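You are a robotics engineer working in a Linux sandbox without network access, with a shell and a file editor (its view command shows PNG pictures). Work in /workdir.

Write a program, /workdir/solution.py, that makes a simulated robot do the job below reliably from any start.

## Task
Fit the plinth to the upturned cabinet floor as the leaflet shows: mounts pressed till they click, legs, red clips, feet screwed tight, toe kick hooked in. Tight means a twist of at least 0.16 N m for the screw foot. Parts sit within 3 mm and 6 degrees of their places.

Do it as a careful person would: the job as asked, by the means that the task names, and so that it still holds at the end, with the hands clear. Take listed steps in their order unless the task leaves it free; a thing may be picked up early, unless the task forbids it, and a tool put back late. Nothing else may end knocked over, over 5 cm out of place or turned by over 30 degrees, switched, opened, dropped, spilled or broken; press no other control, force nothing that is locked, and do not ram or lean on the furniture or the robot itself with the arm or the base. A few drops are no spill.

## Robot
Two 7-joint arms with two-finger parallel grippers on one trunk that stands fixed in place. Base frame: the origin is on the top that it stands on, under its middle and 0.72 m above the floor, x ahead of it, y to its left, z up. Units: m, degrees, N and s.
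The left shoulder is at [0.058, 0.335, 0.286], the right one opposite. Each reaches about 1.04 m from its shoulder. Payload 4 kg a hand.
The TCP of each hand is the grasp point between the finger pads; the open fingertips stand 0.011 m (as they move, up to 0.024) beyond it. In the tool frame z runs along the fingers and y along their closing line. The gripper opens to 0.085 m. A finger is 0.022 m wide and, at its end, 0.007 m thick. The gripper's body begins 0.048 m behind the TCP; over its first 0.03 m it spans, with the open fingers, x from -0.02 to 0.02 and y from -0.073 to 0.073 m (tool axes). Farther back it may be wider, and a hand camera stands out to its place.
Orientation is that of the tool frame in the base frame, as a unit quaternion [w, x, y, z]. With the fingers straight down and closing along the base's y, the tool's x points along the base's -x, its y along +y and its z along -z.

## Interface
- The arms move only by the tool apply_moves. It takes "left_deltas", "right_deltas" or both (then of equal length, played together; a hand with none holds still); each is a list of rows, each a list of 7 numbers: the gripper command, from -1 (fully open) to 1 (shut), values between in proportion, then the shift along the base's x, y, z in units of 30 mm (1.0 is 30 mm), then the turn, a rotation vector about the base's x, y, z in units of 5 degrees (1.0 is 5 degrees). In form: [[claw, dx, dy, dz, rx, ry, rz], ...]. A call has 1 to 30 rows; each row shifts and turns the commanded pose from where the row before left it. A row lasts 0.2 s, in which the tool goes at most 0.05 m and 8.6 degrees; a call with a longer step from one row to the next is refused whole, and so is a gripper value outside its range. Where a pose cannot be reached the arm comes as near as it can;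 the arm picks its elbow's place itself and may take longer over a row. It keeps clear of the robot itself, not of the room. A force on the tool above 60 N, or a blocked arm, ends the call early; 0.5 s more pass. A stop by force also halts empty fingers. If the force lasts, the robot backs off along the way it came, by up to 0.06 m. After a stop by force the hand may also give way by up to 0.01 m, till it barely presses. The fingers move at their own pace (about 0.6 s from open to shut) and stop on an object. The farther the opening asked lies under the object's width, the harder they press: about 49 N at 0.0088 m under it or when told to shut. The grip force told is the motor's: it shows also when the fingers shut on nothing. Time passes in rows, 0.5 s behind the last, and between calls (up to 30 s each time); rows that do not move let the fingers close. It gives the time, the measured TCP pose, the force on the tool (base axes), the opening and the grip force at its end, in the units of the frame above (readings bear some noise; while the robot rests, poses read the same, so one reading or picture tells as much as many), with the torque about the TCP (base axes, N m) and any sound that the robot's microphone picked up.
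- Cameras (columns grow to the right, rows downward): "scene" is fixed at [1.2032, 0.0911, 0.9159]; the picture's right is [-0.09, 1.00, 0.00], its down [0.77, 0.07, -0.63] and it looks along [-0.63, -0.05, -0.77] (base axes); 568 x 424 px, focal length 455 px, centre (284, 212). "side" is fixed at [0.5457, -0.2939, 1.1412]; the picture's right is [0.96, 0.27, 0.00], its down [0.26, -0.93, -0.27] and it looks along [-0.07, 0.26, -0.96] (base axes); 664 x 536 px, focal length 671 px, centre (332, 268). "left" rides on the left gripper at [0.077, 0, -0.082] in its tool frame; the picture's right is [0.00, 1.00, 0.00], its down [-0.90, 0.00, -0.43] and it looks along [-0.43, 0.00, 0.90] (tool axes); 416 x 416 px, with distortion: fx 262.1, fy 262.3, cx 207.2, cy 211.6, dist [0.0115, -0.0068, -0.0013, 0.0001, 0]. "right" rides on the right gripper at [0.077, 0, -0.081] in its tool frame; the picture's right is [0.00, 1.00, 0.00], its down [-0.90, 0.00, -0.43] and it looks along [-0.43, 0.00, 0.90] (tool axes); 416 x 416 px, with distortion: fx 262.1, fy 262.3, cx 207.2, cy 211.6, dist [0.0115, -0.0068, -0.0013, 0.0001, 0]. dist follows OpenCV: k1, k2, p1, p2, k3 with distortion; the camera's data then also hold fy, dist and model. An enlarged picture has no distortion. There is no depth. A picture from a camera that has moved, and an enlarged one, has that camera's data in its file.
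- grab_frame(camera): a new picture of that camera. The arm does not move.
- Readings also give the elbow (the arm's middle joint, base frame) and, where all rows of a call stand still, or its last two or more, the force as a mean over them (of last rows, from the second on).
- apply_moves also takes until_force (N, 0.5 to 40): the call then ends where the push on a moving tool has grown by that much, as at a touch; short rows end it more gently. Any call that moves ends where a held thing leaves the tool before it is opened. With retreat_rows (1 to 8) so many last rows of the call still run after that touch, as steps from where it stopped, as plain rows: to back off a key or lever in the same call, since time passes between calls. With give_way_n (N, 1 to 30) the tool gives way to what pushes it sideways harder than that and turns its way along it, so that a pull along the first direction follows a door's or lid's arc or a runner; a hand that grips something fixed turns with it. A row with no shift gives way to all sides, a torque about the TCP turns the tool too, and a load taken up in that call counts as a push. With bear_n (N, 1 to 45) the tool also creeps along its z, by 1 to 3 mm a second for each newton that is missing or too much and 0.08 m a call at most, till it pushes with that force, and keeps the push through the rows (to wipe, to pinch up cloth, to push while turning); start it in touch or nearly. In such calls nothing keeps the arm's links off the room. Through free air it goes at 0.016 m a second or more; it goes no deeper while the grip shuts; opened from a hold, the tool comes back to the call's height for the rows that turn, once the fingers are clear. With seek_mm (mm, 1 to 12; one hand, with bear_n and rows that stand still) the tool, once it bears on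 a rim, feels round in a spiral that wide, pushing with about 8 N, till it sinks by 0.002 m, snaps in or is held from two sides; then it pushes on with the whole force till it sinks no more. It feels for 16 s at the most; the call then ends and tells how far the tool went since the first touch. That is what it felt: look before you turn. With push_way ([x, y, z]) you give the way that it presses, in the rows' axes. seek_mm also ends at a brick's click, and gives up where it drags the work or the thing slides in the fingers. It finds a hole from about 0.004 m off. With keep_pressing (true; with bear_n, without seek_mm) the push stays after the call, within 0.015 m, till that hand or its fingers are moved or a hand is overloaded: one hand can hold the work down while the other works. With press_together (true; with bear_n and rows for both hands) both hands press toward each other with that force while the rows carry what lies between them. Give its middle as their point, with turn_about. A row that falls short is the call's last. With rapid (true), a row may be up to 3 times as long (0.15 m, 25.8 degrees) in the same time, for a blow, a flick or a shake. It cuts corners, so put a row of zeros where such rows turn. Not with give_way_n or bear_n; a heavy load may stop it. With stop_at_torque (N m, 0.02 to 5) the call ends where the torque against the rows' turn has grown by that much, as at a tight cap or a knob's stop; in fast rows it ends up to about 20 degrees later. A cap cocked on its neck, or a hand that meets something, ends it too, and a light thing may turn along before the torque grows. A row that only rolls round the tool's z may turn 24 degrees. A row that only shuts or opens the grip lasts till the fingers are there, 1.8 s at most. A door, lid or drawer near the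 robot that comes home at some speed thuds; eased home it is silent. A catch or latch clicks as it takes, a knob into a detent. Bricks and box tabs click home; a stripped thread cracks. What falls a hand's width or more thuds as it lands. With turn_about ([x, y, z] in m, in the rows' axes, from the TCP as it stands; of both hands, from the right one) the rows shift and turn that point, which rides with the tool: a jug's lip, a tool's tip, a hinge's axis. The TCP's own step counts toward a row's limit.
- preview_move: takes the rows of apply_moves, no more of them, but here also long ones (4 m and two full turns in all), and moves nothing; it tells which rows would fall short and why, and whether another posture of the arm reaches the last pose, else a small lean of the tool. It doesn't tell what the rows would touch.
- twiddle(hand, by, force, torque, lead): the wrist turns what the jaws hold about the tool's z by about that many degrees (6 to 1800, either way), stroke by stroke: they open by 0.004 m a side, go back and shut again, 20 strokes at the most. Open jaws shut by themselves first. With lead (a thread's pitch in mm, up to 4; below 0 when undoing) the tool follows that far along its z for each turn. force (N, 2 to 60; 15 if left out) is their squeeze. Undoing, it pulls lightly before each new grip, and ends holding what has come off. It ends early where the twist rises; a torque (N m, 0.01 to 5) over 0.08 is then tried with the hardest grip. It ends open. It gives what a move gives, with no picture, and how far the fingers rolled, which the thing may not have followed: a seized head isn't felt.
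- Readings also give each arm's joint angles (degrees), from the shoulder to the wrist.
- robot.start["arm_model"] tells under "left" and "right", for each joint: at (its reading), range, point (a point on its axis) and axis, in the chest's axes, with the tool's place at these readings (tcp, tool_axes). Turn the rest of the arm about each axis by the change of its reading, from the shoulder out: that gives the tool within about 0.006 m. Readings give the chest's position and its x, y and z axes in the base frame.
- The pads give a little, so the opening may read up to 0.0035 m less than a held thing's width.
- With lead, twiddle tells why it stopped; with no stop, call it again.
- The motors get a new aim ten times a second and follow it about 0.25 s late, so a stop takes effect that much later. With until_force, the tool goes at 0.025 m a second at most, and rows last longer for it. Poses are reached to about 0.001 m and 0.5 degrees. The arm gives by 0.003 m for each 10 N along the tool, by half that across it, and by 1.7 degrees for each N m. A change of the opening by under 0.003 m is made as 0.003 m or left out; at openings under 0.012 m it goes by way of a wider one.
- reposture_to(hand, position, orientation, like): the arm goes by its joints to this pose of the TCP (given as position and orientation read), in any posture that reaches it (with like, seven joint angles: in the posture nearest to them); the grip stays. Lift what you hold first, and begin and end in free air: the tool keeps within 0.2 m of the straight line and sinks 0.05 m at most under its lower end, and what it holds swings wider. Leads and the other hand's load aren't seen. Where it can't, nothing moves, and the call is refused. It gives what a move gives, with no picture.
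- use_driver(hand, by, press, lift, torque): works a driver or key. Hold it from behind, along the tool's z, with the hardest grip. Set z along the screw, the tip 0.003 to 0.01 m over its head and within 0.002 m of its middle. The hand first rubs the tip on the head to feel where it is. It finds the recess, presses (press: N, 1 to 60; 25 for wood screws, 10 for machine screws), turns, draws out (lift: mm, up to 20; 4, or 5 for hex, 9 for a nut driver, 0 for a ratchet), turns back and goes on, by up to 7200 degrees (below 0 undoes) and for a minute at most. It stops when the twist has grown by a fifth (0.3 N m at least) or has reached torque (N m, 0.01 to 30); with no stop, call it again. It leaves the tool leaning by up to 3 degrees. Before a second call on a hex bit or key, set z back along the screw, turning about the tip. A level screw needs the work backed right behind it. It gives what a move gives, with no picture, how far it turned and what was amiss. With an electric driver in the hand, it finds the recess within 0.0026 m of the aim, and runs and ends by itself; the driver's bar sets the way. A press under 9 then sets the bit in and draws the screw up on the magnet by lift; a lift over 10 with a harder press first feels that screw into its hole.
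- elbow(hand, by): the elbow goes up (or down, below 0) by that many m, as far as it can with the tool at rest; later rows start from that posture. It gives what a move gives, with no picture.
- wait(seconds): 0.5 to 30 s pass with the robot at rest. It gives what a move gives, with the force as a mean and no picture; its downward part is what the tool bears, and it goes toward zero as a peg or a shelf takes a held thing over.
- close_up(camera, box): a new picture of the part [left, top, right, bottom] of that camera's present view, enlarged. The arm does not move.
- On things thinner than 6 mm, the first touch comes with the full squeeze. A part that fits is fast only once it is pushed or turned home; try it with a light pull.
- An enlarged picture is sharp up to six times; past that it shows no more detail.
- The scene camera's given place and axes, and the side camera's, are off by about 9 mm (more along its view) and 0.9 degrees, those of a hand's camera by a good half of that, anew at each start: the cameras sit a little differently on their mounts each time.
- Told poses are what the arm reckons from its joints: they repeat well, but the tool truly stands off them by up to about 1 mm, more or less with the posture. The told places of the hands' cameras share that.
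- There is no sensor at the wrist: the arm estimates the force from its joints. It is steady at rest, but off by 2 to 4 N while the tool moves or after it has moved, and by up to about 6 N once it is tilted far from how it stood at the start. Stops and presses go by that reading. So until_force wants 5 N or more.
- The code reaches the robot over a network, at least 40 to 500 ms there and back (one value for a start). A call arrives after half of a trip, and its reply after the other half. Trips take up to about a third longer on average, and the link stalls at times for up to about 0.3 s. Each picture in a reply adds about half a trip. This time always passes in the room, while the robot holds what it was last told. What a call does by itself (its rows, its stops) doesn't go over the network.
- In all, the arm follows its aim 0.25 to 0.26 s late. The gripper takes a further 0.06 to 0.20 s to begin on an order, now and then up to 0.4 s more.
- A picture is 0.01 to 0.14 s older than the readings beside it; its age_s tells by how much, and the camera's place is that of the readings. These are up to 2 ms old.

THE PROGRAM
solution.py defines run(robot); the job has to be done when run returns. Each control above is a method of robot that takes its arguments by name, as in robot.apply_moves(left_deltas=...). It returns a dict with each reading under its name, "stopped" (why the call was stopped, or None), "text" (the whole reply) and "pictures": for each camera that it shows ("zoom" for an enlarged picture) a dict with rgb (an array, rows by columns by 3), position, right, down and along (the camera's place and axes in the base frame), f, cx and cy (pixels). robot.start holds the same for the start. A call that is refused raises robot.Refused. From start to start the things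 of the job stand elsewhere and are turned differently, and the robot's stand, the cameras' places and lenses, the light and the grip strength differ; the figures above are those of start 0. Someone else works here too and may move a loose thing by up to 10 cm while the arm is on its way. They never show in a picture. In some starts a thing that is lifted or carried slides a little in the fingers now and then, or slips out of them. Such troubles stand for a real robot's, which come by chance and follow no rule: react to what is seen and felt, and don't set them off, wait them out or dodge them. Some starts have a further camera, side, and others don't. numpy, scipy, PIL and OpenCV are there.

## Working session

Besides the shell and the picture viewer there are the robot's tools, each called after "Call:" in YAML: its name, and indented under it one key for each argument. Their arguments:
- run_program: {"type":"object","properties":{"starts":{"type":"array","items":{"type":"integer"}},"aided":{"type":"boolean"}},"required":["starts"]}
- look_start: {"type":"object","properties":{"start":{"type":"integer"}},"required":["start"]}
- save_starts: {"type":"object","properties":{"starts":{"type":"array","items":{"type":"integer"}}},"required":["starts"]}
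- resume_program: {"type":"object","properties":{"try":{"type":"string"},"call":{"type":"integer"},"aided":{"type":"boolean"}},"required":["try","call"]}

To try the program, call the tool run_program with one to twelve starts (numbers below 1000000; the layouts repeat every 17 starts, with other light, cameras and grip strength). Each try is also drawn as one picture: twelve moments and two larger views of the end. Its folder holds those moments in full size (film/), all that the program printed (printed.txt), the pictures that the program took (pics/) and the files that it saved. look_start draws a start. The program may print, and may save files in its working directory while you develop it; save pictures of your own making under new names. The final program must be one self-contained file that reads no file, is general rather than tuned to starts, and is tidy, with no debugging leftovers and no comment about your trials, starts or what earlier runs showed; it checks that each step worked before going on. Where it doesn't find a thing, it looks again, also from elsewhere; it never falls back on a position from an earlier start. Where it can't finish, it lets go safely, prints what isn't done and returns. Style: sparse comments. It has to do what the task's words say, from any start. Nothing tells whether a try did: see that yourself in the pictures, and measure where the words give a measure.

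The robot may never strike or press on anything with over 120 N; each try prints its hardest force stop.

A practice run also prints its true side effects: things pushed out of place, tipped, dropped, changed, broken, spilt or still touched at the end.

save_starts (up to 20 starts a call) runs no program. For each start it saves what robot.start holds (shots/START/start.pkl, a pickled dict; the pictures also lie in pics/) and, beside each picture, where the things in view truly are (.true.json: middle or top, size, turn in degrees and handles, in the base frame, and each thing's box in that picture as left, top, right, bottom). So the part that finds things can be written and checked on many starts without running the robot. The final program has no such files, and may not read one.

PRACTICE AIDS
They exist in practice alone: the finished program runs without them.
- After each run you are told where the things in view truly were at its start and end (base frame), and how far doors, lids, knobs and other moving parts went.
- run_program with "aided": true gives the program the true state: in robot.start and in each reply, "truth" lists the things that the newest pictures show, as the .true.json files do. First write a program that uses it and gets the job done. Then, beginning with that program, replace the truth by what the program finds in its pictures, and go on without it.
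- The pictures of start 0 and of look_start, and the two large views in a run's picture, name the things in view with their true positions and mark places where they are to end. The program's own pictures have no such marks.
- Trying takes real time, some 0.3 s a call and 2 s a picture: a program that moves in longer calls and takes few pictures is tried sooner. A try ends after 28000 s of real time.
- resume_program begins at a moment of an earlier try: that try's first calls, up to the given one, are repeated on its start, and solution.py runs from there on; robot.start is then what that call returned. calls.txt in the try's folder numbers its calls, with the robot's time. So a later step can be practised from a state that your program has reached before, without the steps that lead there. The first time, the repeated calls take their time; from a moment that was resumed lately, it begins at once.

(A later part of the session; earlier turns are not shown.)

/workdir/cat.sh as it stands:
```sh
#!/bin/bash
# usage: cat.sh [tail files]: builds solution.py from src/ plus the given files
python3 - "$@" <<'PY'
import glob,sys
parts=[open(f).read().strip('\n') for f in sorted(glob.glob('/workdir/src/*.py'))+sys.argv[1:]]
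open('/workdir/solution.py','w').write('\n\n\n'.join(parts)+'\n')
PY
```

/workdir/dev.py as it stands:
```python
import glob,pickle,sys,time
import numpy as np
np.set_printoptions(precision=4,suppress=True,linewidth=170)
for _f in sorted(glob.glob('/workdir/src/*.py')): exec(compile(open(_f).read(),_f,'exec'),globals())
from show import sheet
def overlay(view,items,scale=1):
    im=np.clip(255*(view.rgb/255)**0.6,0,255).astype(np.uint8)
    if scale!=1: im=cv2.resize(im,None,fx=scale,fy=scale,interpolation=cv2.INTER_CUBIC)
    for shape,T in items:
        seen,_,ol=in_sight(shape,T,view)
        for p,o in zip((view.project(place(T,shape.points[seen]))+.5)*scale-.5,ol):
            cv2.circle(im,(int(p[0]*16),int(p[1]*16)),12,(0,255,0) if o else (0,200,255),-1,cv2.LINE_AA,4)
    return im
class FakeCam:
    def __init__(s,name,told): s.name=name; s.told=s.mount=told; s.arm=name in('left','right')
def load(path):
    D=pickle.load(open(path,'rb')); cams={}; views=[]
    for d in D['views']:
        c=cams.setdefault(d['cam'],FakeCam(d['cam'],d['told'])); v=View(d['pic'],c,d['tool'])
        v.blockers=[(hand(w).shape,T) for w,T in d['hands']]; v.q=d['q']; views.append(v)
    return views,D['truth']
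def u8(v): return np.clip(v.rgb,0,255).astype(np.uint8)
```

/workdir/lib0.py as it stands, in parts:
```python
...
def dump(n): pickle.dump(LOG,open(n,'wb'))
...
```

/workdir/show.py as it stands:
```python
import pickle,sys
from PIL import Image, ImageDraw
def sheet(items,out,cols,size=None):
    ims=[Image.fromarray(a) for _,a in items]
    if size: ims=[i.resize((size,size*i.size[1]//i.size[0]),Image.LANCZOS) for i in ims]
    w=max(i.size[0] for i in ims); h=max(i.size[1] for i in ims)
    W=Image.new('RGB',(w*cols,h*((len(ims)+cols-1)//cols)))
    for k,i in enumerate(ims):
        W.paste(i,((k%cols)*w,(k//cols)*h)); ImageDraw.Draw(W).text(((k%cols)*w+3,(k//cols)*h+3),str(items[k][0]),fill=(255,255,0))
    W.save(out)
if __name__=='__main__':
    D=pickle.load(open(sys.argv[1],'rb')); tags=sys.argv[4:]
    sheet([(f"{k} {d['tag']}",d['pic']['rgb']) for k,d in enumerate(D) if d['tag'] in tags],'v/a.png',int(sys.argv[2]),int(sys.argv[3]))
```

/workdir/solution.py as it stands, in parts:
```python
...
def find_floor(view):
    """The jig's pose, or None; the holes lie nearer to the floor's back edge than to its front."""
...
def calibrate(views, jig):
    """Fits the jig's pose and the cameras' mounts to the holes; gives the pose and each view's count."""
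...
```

Call:
run_program:
  starts: [13,14,15,50]
  aided: true

```text
start 13: the program ran to its end; ended at 80 s after 104 calls; force stops 0; side effects: none; picture: runs/013_start13/film.png
truly, at the start (base frame, m): square plinth leg middle [0.605, 0.18, 0.056], turned 45.0 degrees; square plinth leg middle [0.578, 0.295, 0.042], turned -169.0 degrees; square plinth leg middle [0.93, 0.273, 0.013], turned -100.0 degrees; square plinth leg middle [0.661, 0.128, 0.056], turned -7.0 degrees; toe kick clip middle [0.727, -0.072, 0.017], turned 80.0 degrees; toe kick clip middle [0.643, 0.346, 0.017], turned -58.0 degrees; toe kick middle [0.418, 0.07, 0.063], turned 45.0 degrees; leg mount middle [0.343, -0.35, 0.034], turned 45.0 degrees; leg mount middle [0.414, -0.279, 0.034], turned 45.0 degrees; leg mount middle [0.241, -0.364, 0.032], turned 145.0 degrees; leg mount middle [0.237, -0.071, 0.024], turned 141.0 degrees; screw foot middle [0.22, -0.175, 0.028], turned -26.0 degrees; screw foot middle [0.317, -0.177, 0.028], turned -155.0 degrees; screw foot middle [0.715, 0.182, 0.028], turned 129.0 degrees; screw foot middle [0.712, 0.077, 0.028], turned 79.0 degrees; upturned cabinet floor middle [0.534, -0.046, 0.023], turned 45.0 degrees
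truly, at the end (base frame, m): square plinth leg middle [0.605, 0.18, 0.056], turned 45.0 degrees; square plinth leg middle [0.578, 0.295, 0.042], turned -169.0 degrees; square plinth leg middle [0.93, 0.273, 0.013], turned -100.0 degrees; square plinth leg middle [0.661, 0.128, 0.056], turned -7.0 degrees; toe kick clip middle [0.727, -0.072, 0.017], turned 80.0 degrees; toe kick clip middle [0.643, 0.346, 0.017], turned -58.0 degrees; toe kick middle [0.418, 0.07, 0.063], turned 45.0 degrees; leg mount middle [0.343, -0.35, 0.034], turned 45.0 degrees; leg mount middle [0.414, -0.279, 0.034], turned 45.0 degrees; leg mount middle [0.241, -0.364, 0.032], turned 145.0 degrees; leg mount middle [0.237, -0.071, 0.024], turned 141.0 degrees; screw foot middle [0.22, -0.175, 0.028], turned -26.0 degrees; screw foot middle [0.317, -0.177, 0.028], turned -155.0 degrees; screw foot middle [0.715, 0.182, 0.028], turned 129.0 degrees; screw foot middle [0.712, 0.077, 0.028], turned 79.0 degrees; plinth leaflet middle [0.259, 0.198, 0.133], turned 48.0 degrees

start 14: the program ran to its end; ended at 102 s after 104 calls; force stops 0; side effects: none; picture: runs/013_start14/film.png
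truly, at the start (base frame, m): square plinth leg middle [0.605, 0.18, 0.056], turned 45.0 degrees; square plinth leg middle [0.792, 0.422, 0.013], turned 117.0 degrees; square plinth leg middle [0.837, 0.154, 0.056], turned -103.0 degrees; square plinth leg middle [0.623, 0.35, 0.042], turned -24.0 degrees; toe kick clip middle [0.581, 0.236, 0.022], turned -18.0 degrees; toe kick clip middle [0.817, 0.353, 0.008], turned 4.0 degrees; toe kick middle [0.418, 0.07, 0.063], turned 45.0 degrees; leg mount middle [0.193, -0.35, 0.023], turned 44.0 degrees; leg mount middle [0.414, -0.279, 0.034], turned 45.0 degrees; leg mount middle [0.182, -0.144, 0.032], turned 4.0 degrees; leg mount middle [0.288, -0.396, 0.03], turned 163.0 degrees; screw foot middle [0.155, -0.216, 0.028], turned 133.0 degrees; screw foot middle [0.259, -0.218, 0.028], turned 73.0 degrees; screw foot middle [0.709, 0.186, 0.028], turned -150.0 degrees; screw foot middle [0.669, 0.132, 0.028], turned -40.0 degrees; plinth leaflet middle [0.302, 0.238, 0.133], turned 58.0 degrees
truly, at the end (base frame, m): square plinth leg middle [0.605, 0.18, 0.056], turned 45.0 degrees; square plinth leg middle [0.792, 0.422, 0.013], turned 117.0 degrees; square plinth leg middle [0.837, 0.154, 0.056], turned -103.0 degrees; square plinth leg middle [0.623, 0.35, 0.042], turned -24.0 degrees; toe kick clip middle [0.581, 0.236, 0.022], turned -18.0 degrees; toe kick clip middle [0.817, 0.353, 0.008], turned 4.0 degrees; toe kick middle [0.418, 0.07, 0.063], turned 45.0 degrees; leg mount middle [0.193, -0.35, 0.023], turned 44.0 degrees; leg mount middle [0.414, -0.279, 0.034], turned 45.0 degrees; leg mount middle [0.182, -0.144, 0.032], turned 4.0 degrees; leg mount middle [0.288, -0.396, 0.03], turned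 163.0 degrees; screw foot middle [0.155, -0.216, 0.028], turned 133.0 degrees; screw foot middle [0.259, -0.218, 0.028], turned 73.0 degrees; screw foot middle [0.709, 0.186, 0.028], turned -150.0 degrees; screw foot middle [0.669, 0.132, 0.028], turned -40.0 degrees; upturned cabinet floor middle [0.534, -0.046, 0.023], turned 45.0 degrees

start 15: the program ran to its end; ended at 81 s after 105 calls; force stops 0; side effects: none; picture: runs/013_start15/film.png
truly, at the start (base frame, m): square plinth leg middle [0.569, 0.216, 0.056], turned 45.0 degrees; square plinth leg middle [0.768, 0.119, 0.056], turned -161.0 degrees; square plinth leg middle [0.528, 0.279, 0.056], turned 130.0 degrees; square plinth leg middle [0.517, 0.334, 0.042], turned 60.0 degrees; toe kick clip middle [0.726, 0.068, 0.022], turned 104.0 degrees; toe kick clip middle [0.638, 0.173, 0.022], turned -29.0 degrees; toe kick middle [0.383, 0.105, 0.063], turned 45.0 degrees; leg mount middle [0.25, -0.359, 0.032], turned -63.0 degrees; leg mount middle [0.378, -0.244, 0.034], turned 45.0 degrees; leg mount middle [0.115, -0.087, 0.016], turned -168.0 degrees; leg mount middle [0.18, -0.017, 0.021], turned 25.0 degrees; screw foot middle [0.124, -0.229, 0.028], turned 155.0 degrees; screw foot middle [0.284, -0.152, 0.028], turned 134.0 degrees; screw foot middle [0.733, 0.192, 0.028], turned -152.0 degrees; screw foot middle [0.826, 0.281, 0.028], turned 119.0 degrees; upturned cabinet floor middle [0.499, -0.011, 0.023], turned 45.0 degrees
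truly, at the end (base frame, m): square plinth leg middle [0.569, 0.216, 0.056], turned 45.0 degrees; square plinth leg middle [0.768, 0.119, 0.056], turned -161.0 degrees; square plinth leg middle [0.528, 0.279, 0.056], turned 130.0 degrees; square plinth leg middle [0.517, 0.334, 0.042], turned 60.0 degrees; toe kick clip middle [0.726, 0.068, 0.022], turned 104.0 degrees; toe kick clip middle [0.638, 0.173, 0.022], turned -29.0 degrees; toe kick middle [0.383, 0.105, 0.063], turned 45.0 degrees; leg mount middle [0.25, -0.359, 0.032], turned -63.0 degrees; leg mount middle [0.378, -0.244, 0.034], turned 45.0 degrees; leg mount middle [0.115, -0.087, 0.016], turned -168.0 degrees; leg mount middle [0.18, -0.017, 0.021], turned 25.0 degrees; screw foot middle [0.124, -0.229, 0.028], turned 155.0 degrees; screw foot middle [0.284, -0.152, 0.028], turned 134.0 degrees; screw foot middle [0.733, 0.192, 0.028], turned -152.0 degrees; screw foot middle [0.826, 0.281, 0.028], turned 119.0 degrees; upturned cabinet floor middle [0.499, -0.011, 0.023], turned 45.0 degrees

start 50: the program ran to its end; ended at 96 s after 104 calls; force stops 0; side effects: none; picture: runs/013_start50/film.png
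truly, at the start (base frame, m): square plinth leg middle [0.569, 0.216, 0.056], turned 45.0 degrees; square plinth leg middle [0.511, 0.33, 0.042], turned -32.0 degrees; square plinth leg middle [0.694, 0.437, 0.042], turned -37.0 degrees; square plinth leg middle [0.563, 0.297, 0.056], turned -62.0 degrees; toe kick clip middle [0.652, 0.128, 0.022], turned 148.0 degrees; toe kick clip middle [0.815, 0.208, 0.022], turned 169.0 degrees; toe kick middle [0.383, 0.105, 0.063], turned 45.0 degrees; leg mount middle [0.216, -0.418, 0.018], turned 135.0 degrees; leg mount middle [0.378, -0.244, 0.034], turned 45.0 degrees; leg mount middle [0.197, -0.205, 0.032], turned 148.0 degrees; leg mount middle [0.141, -0.039, 0.016], turned 66.0 degrees; screw foot middle [0.088, -0.165, 0.028], turned 112.0 degrees; screw foot middle [0.305, -0.106, 0.028], turned 169.0 degrees; screw foot middle [0.697, 0.24, 0.028], turned 18.0 degrees; screw foot middle [0.757, 0.378, 0.014], turned -4.0 degrees; plinth leaflet middle [0.226, 0.253, 0.133], turned 41.0 degrees
truly, at the end (base frame, m): square plinth leg middle [0.569, 0.216, 0.056], turned 45.0 degrees; square plinth leg middle [0.511, 0.33, 0.042], turned -32.0 degrees; square plinth leg middle [0.694, 0.437, 0.042], turned -37.0 degrees; square plinth leg middle [0.563, 0.297, 0.056], turned -62.0 degrees; toe kick clip middle [0.652, 0.128, 0.022], turned 148.0 degrees; toe kick clip middle [0.815, 0.208, 0.022], turned 169.0 degrees; toe kick middle [0.383, 0.105, 0.063], turned 45.0 degrees; leg mount middle [0.216, -0.418, 0.018], turned 135.0 degrees; leg mount middle [0.378, -0.244, 0.034], turned 45.0 degrees; leg mount middle [0.197, -0.205, 0.032], turned 148.0 degrees; leg mount middle [0.141, -0.039, 0.016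], turned 66.0 degrees; screw foot middle [0.088, -0.165, 0.028], turned 112.0 degrees; screw foot middle [0.305, -0.106, 0.028], turned 169.0 degrees; screw foot middle [0.697, 0.24, 0.028], turned 18.0 degrees; screw foot middle [0.757, 0.378, 0.014], turned -4.0 degrees; upturned cabinet floor middle [0.499, -0.011, 0.023], turned 45.0 degrees
```

```bash
cd /workdir
mkdir -p data; cat > prep.py <<'EOF'
from dev import *
import os
for d in glob.glob('runs/012_*')+glob.glob('runs/013_*')+['runs/011_start12']:
    vs,tr=load(d+'/survey.pkl'); J=find_floor(vs[0]); J,n=calibrate(vs,J); s=int(d.split('start')[1])
    pickle.dump((d,J,{v.camera.name:v.camera.mount for v in vs}),open(f'data/{s}.pkl','wb')); print(s,J[:2,3],n,len(tr),end=' | ')
EOF
python3 prep.py
cat >> dev.py <<'EOF'
ALL=list(range(16))+[50]
def survey(s):
    d,J,m=pickle.load(open(f'/workdir/data/{s}.pkl','rb')); vs,tr=load(d+'/survey.pkl')
    for v in vs: v.camera.mount=m[v.camera.name]; v.T=v.tool@v.camera.mount
    return vs,tr,J
EOF
python3 - <<'EOF'
from dev import *
vs,tr,J=survey(3); print([t['name'] for t in tr])
sheet([(k,u8(vs[k])) for k in (1,2,3,6,7,8)],'v/a.png',3,640)
EOF
```

```text
10 [ 0.4988 -0.0106] [8, 4, 0, 8, 8, 8, 0, 7, 4, 8, 8] 17 | 6 [ 0.4984 -0.0116] [8, 0, 4, 8, 8, 8, 4, 8, 4, 8, 8] 19 | 2 [ 0.4979 -0.0107] [8, 0, 4, 0, 8, 8, 0, 6, 4, 8, 8] 17 | 7 [0.5593 0.0443] [8, 4, 8, 8, 8, 8, 0, 8, 7, 8, 8] 19 | 9 [ 0.4982 -0.0101] [8, 4, 0, 6, 8, 4, 6, 0, 4, 8, 7] 18 | 4 [ 0.4988 -0.0103] [8, 0, 4, 4, 8, 8, 4, 0, 7, 8, 8] 19 | 3 [ 0.498  -0.0103] [8, 0, 4, 8, 8, 8, 6, 4, 0, 8, 8] 18 | 11 [0.5604 0.0448] [8, 4, 4, 8, 8, 8, 0, 7, 0, 8, 8] 20 | 1 [ 0.4982 -0.0095] [8, 4, 0, 4, 8, 8, 0, 7, 4, 8, 8] 19 | 0 [ 0.4986 -0.0102] [8, 0, 4, 8, 8, 8, 0, 6, 4, 8, 8] 19 | 5 [ 0.4993 -0.0104] [8, 0, 4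, 4, 8, 8, 0, 7, 4, 8, 8] 17 | 8 [0.5603 0.0447] [8, 4, 4, 8, 8, 8, 4, 8, 0, 8, 8] 21 | 15 [ 0.4989 -0.01  ] [8, 4, 0, 8, 8, 8, 0, 7, 4, 8, 8] 18 | 14 [ 0.5332 -0.0459] [8, 4, 5, 5, 8, 8, 0, 8, 0, 8, 8] 18 | 50 [ 0.4978 -0.0105] [8, 4, 5, 5, 8, 8, 0, 8, 0, 8, 8] 18 | 13 [ 0.5336 -0.0454] [8, 0, 6, 4, 8, 8, 4, 0, 0, 8, 8] 18 | 12 [0.5596 0.045 ] [8, 4, 8, 8, 8, 8, 0, 8, 4, 8, 8] 20 | ['square plinth leg', 'square plinth leg', 'square plinth leg', 'square plinth leg', 'toe kick clip', 'toe kick clip', 'toe kick', 'leg mount', 'leg mount', 'leg mount', 'leg mount', 'screw foot', 'screw foot', 'screw foot', 'screw foot', 'upturned cabinet floor', 'orange t-shirt', 'plinth leaflet']
```

View /workdir/v/a.png

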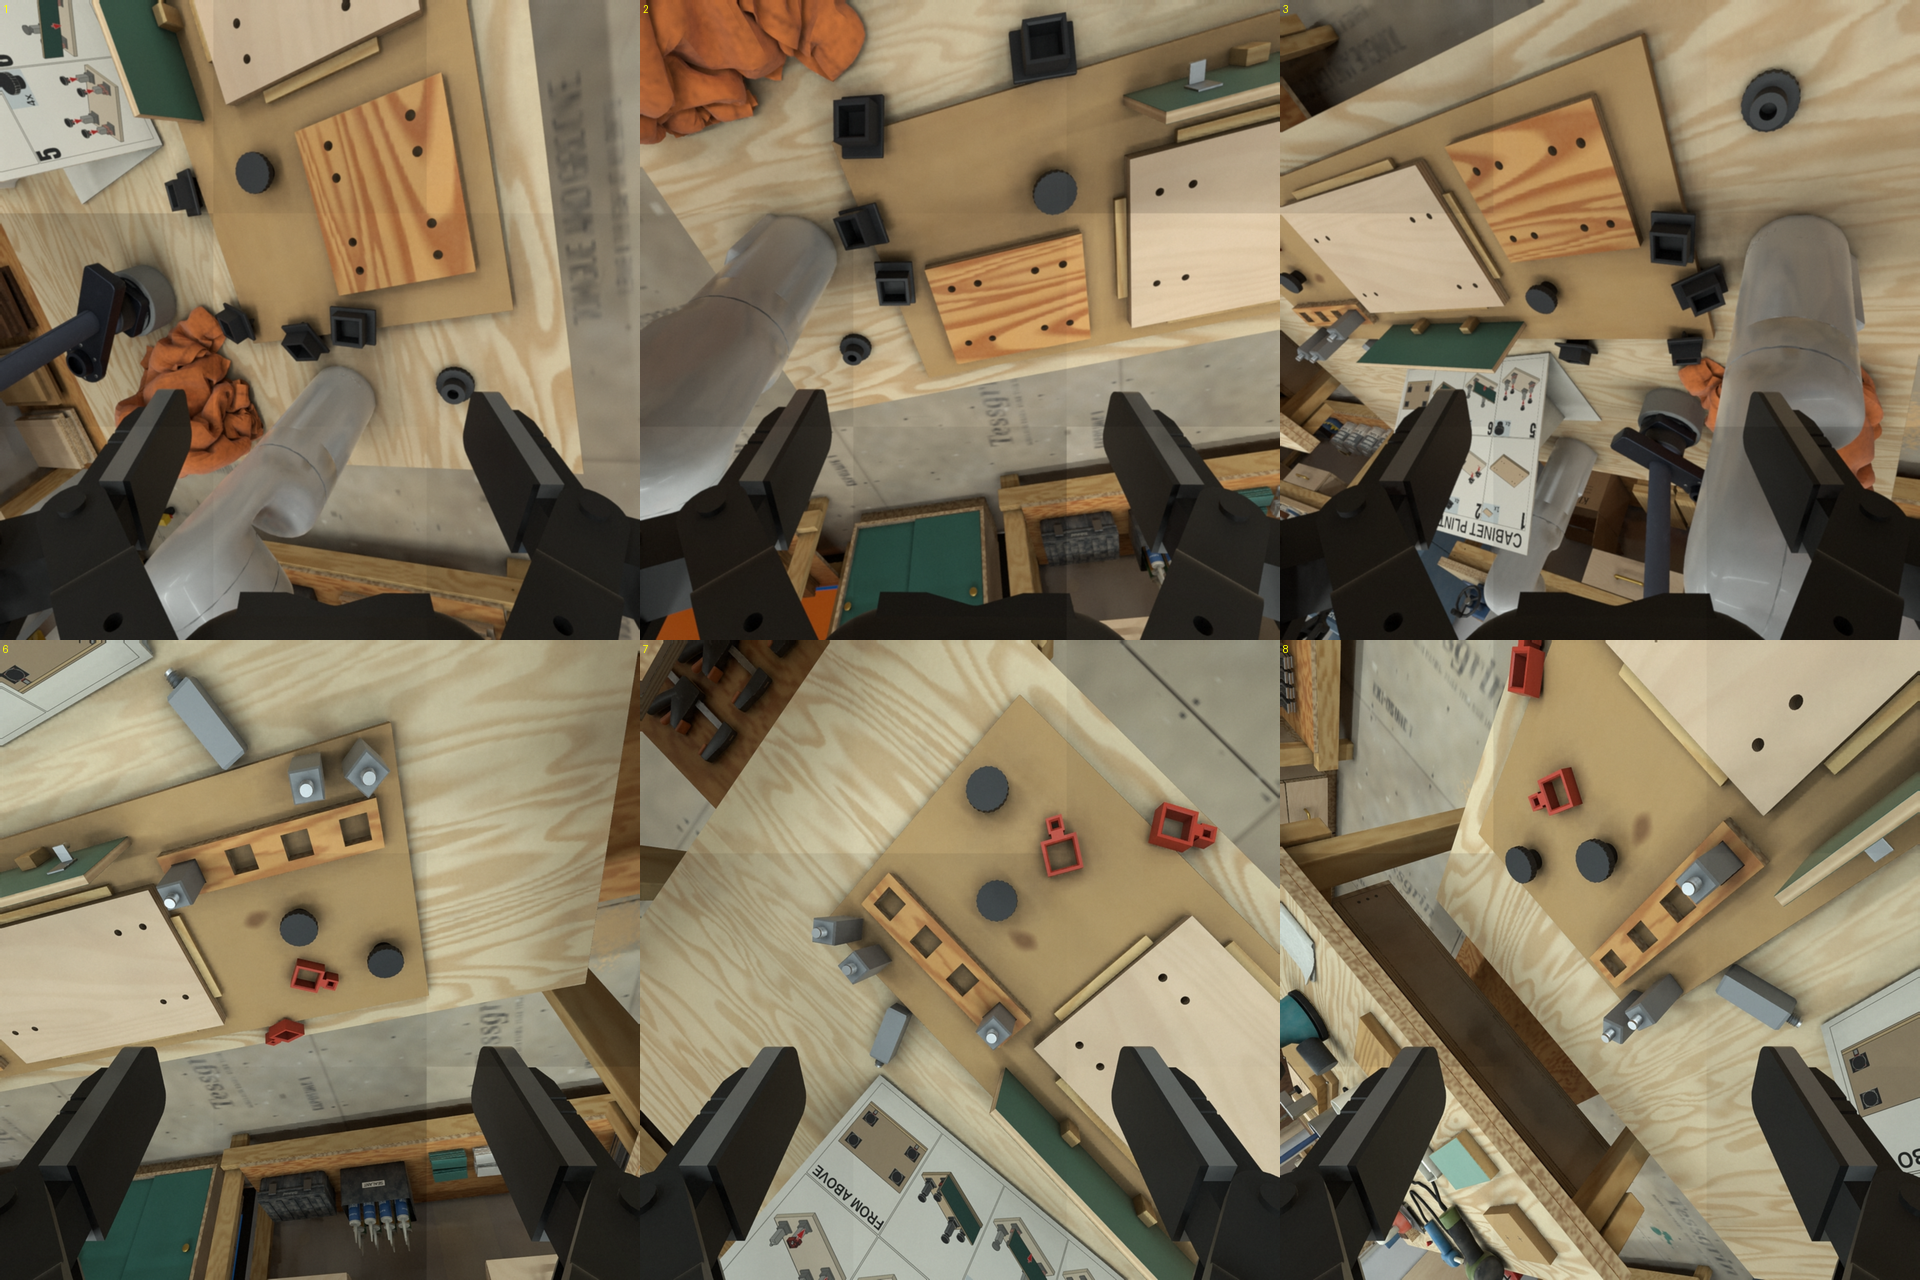

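```bash
cd /workdir; ls; wc -l src/*.py
```

```text
cal_an.py
cat.sh
data
dev.py
exp1.py
exp2.py
exp3.py
exp4.py
exp5.py
exp6.py
exp7.py
geo_cal.py
geo_jig.py
geo_parts.py
geo_parts2.py
kin2.py
kin_an.py
lib0.py
mont.py
pics
prep.py
runs
shots
show.py
solution.py
src
start0
t1.py
t2.py
t3.py
t4.py
tab.py
v
   72 src/a_base.py
   74 src/b_shape.py
  112 src/c_view.py
   73 src/d_chain.py
  114 src/e_models.py
  312 src/g_arm.py
   94 src/h_floor.py
  851 total
```

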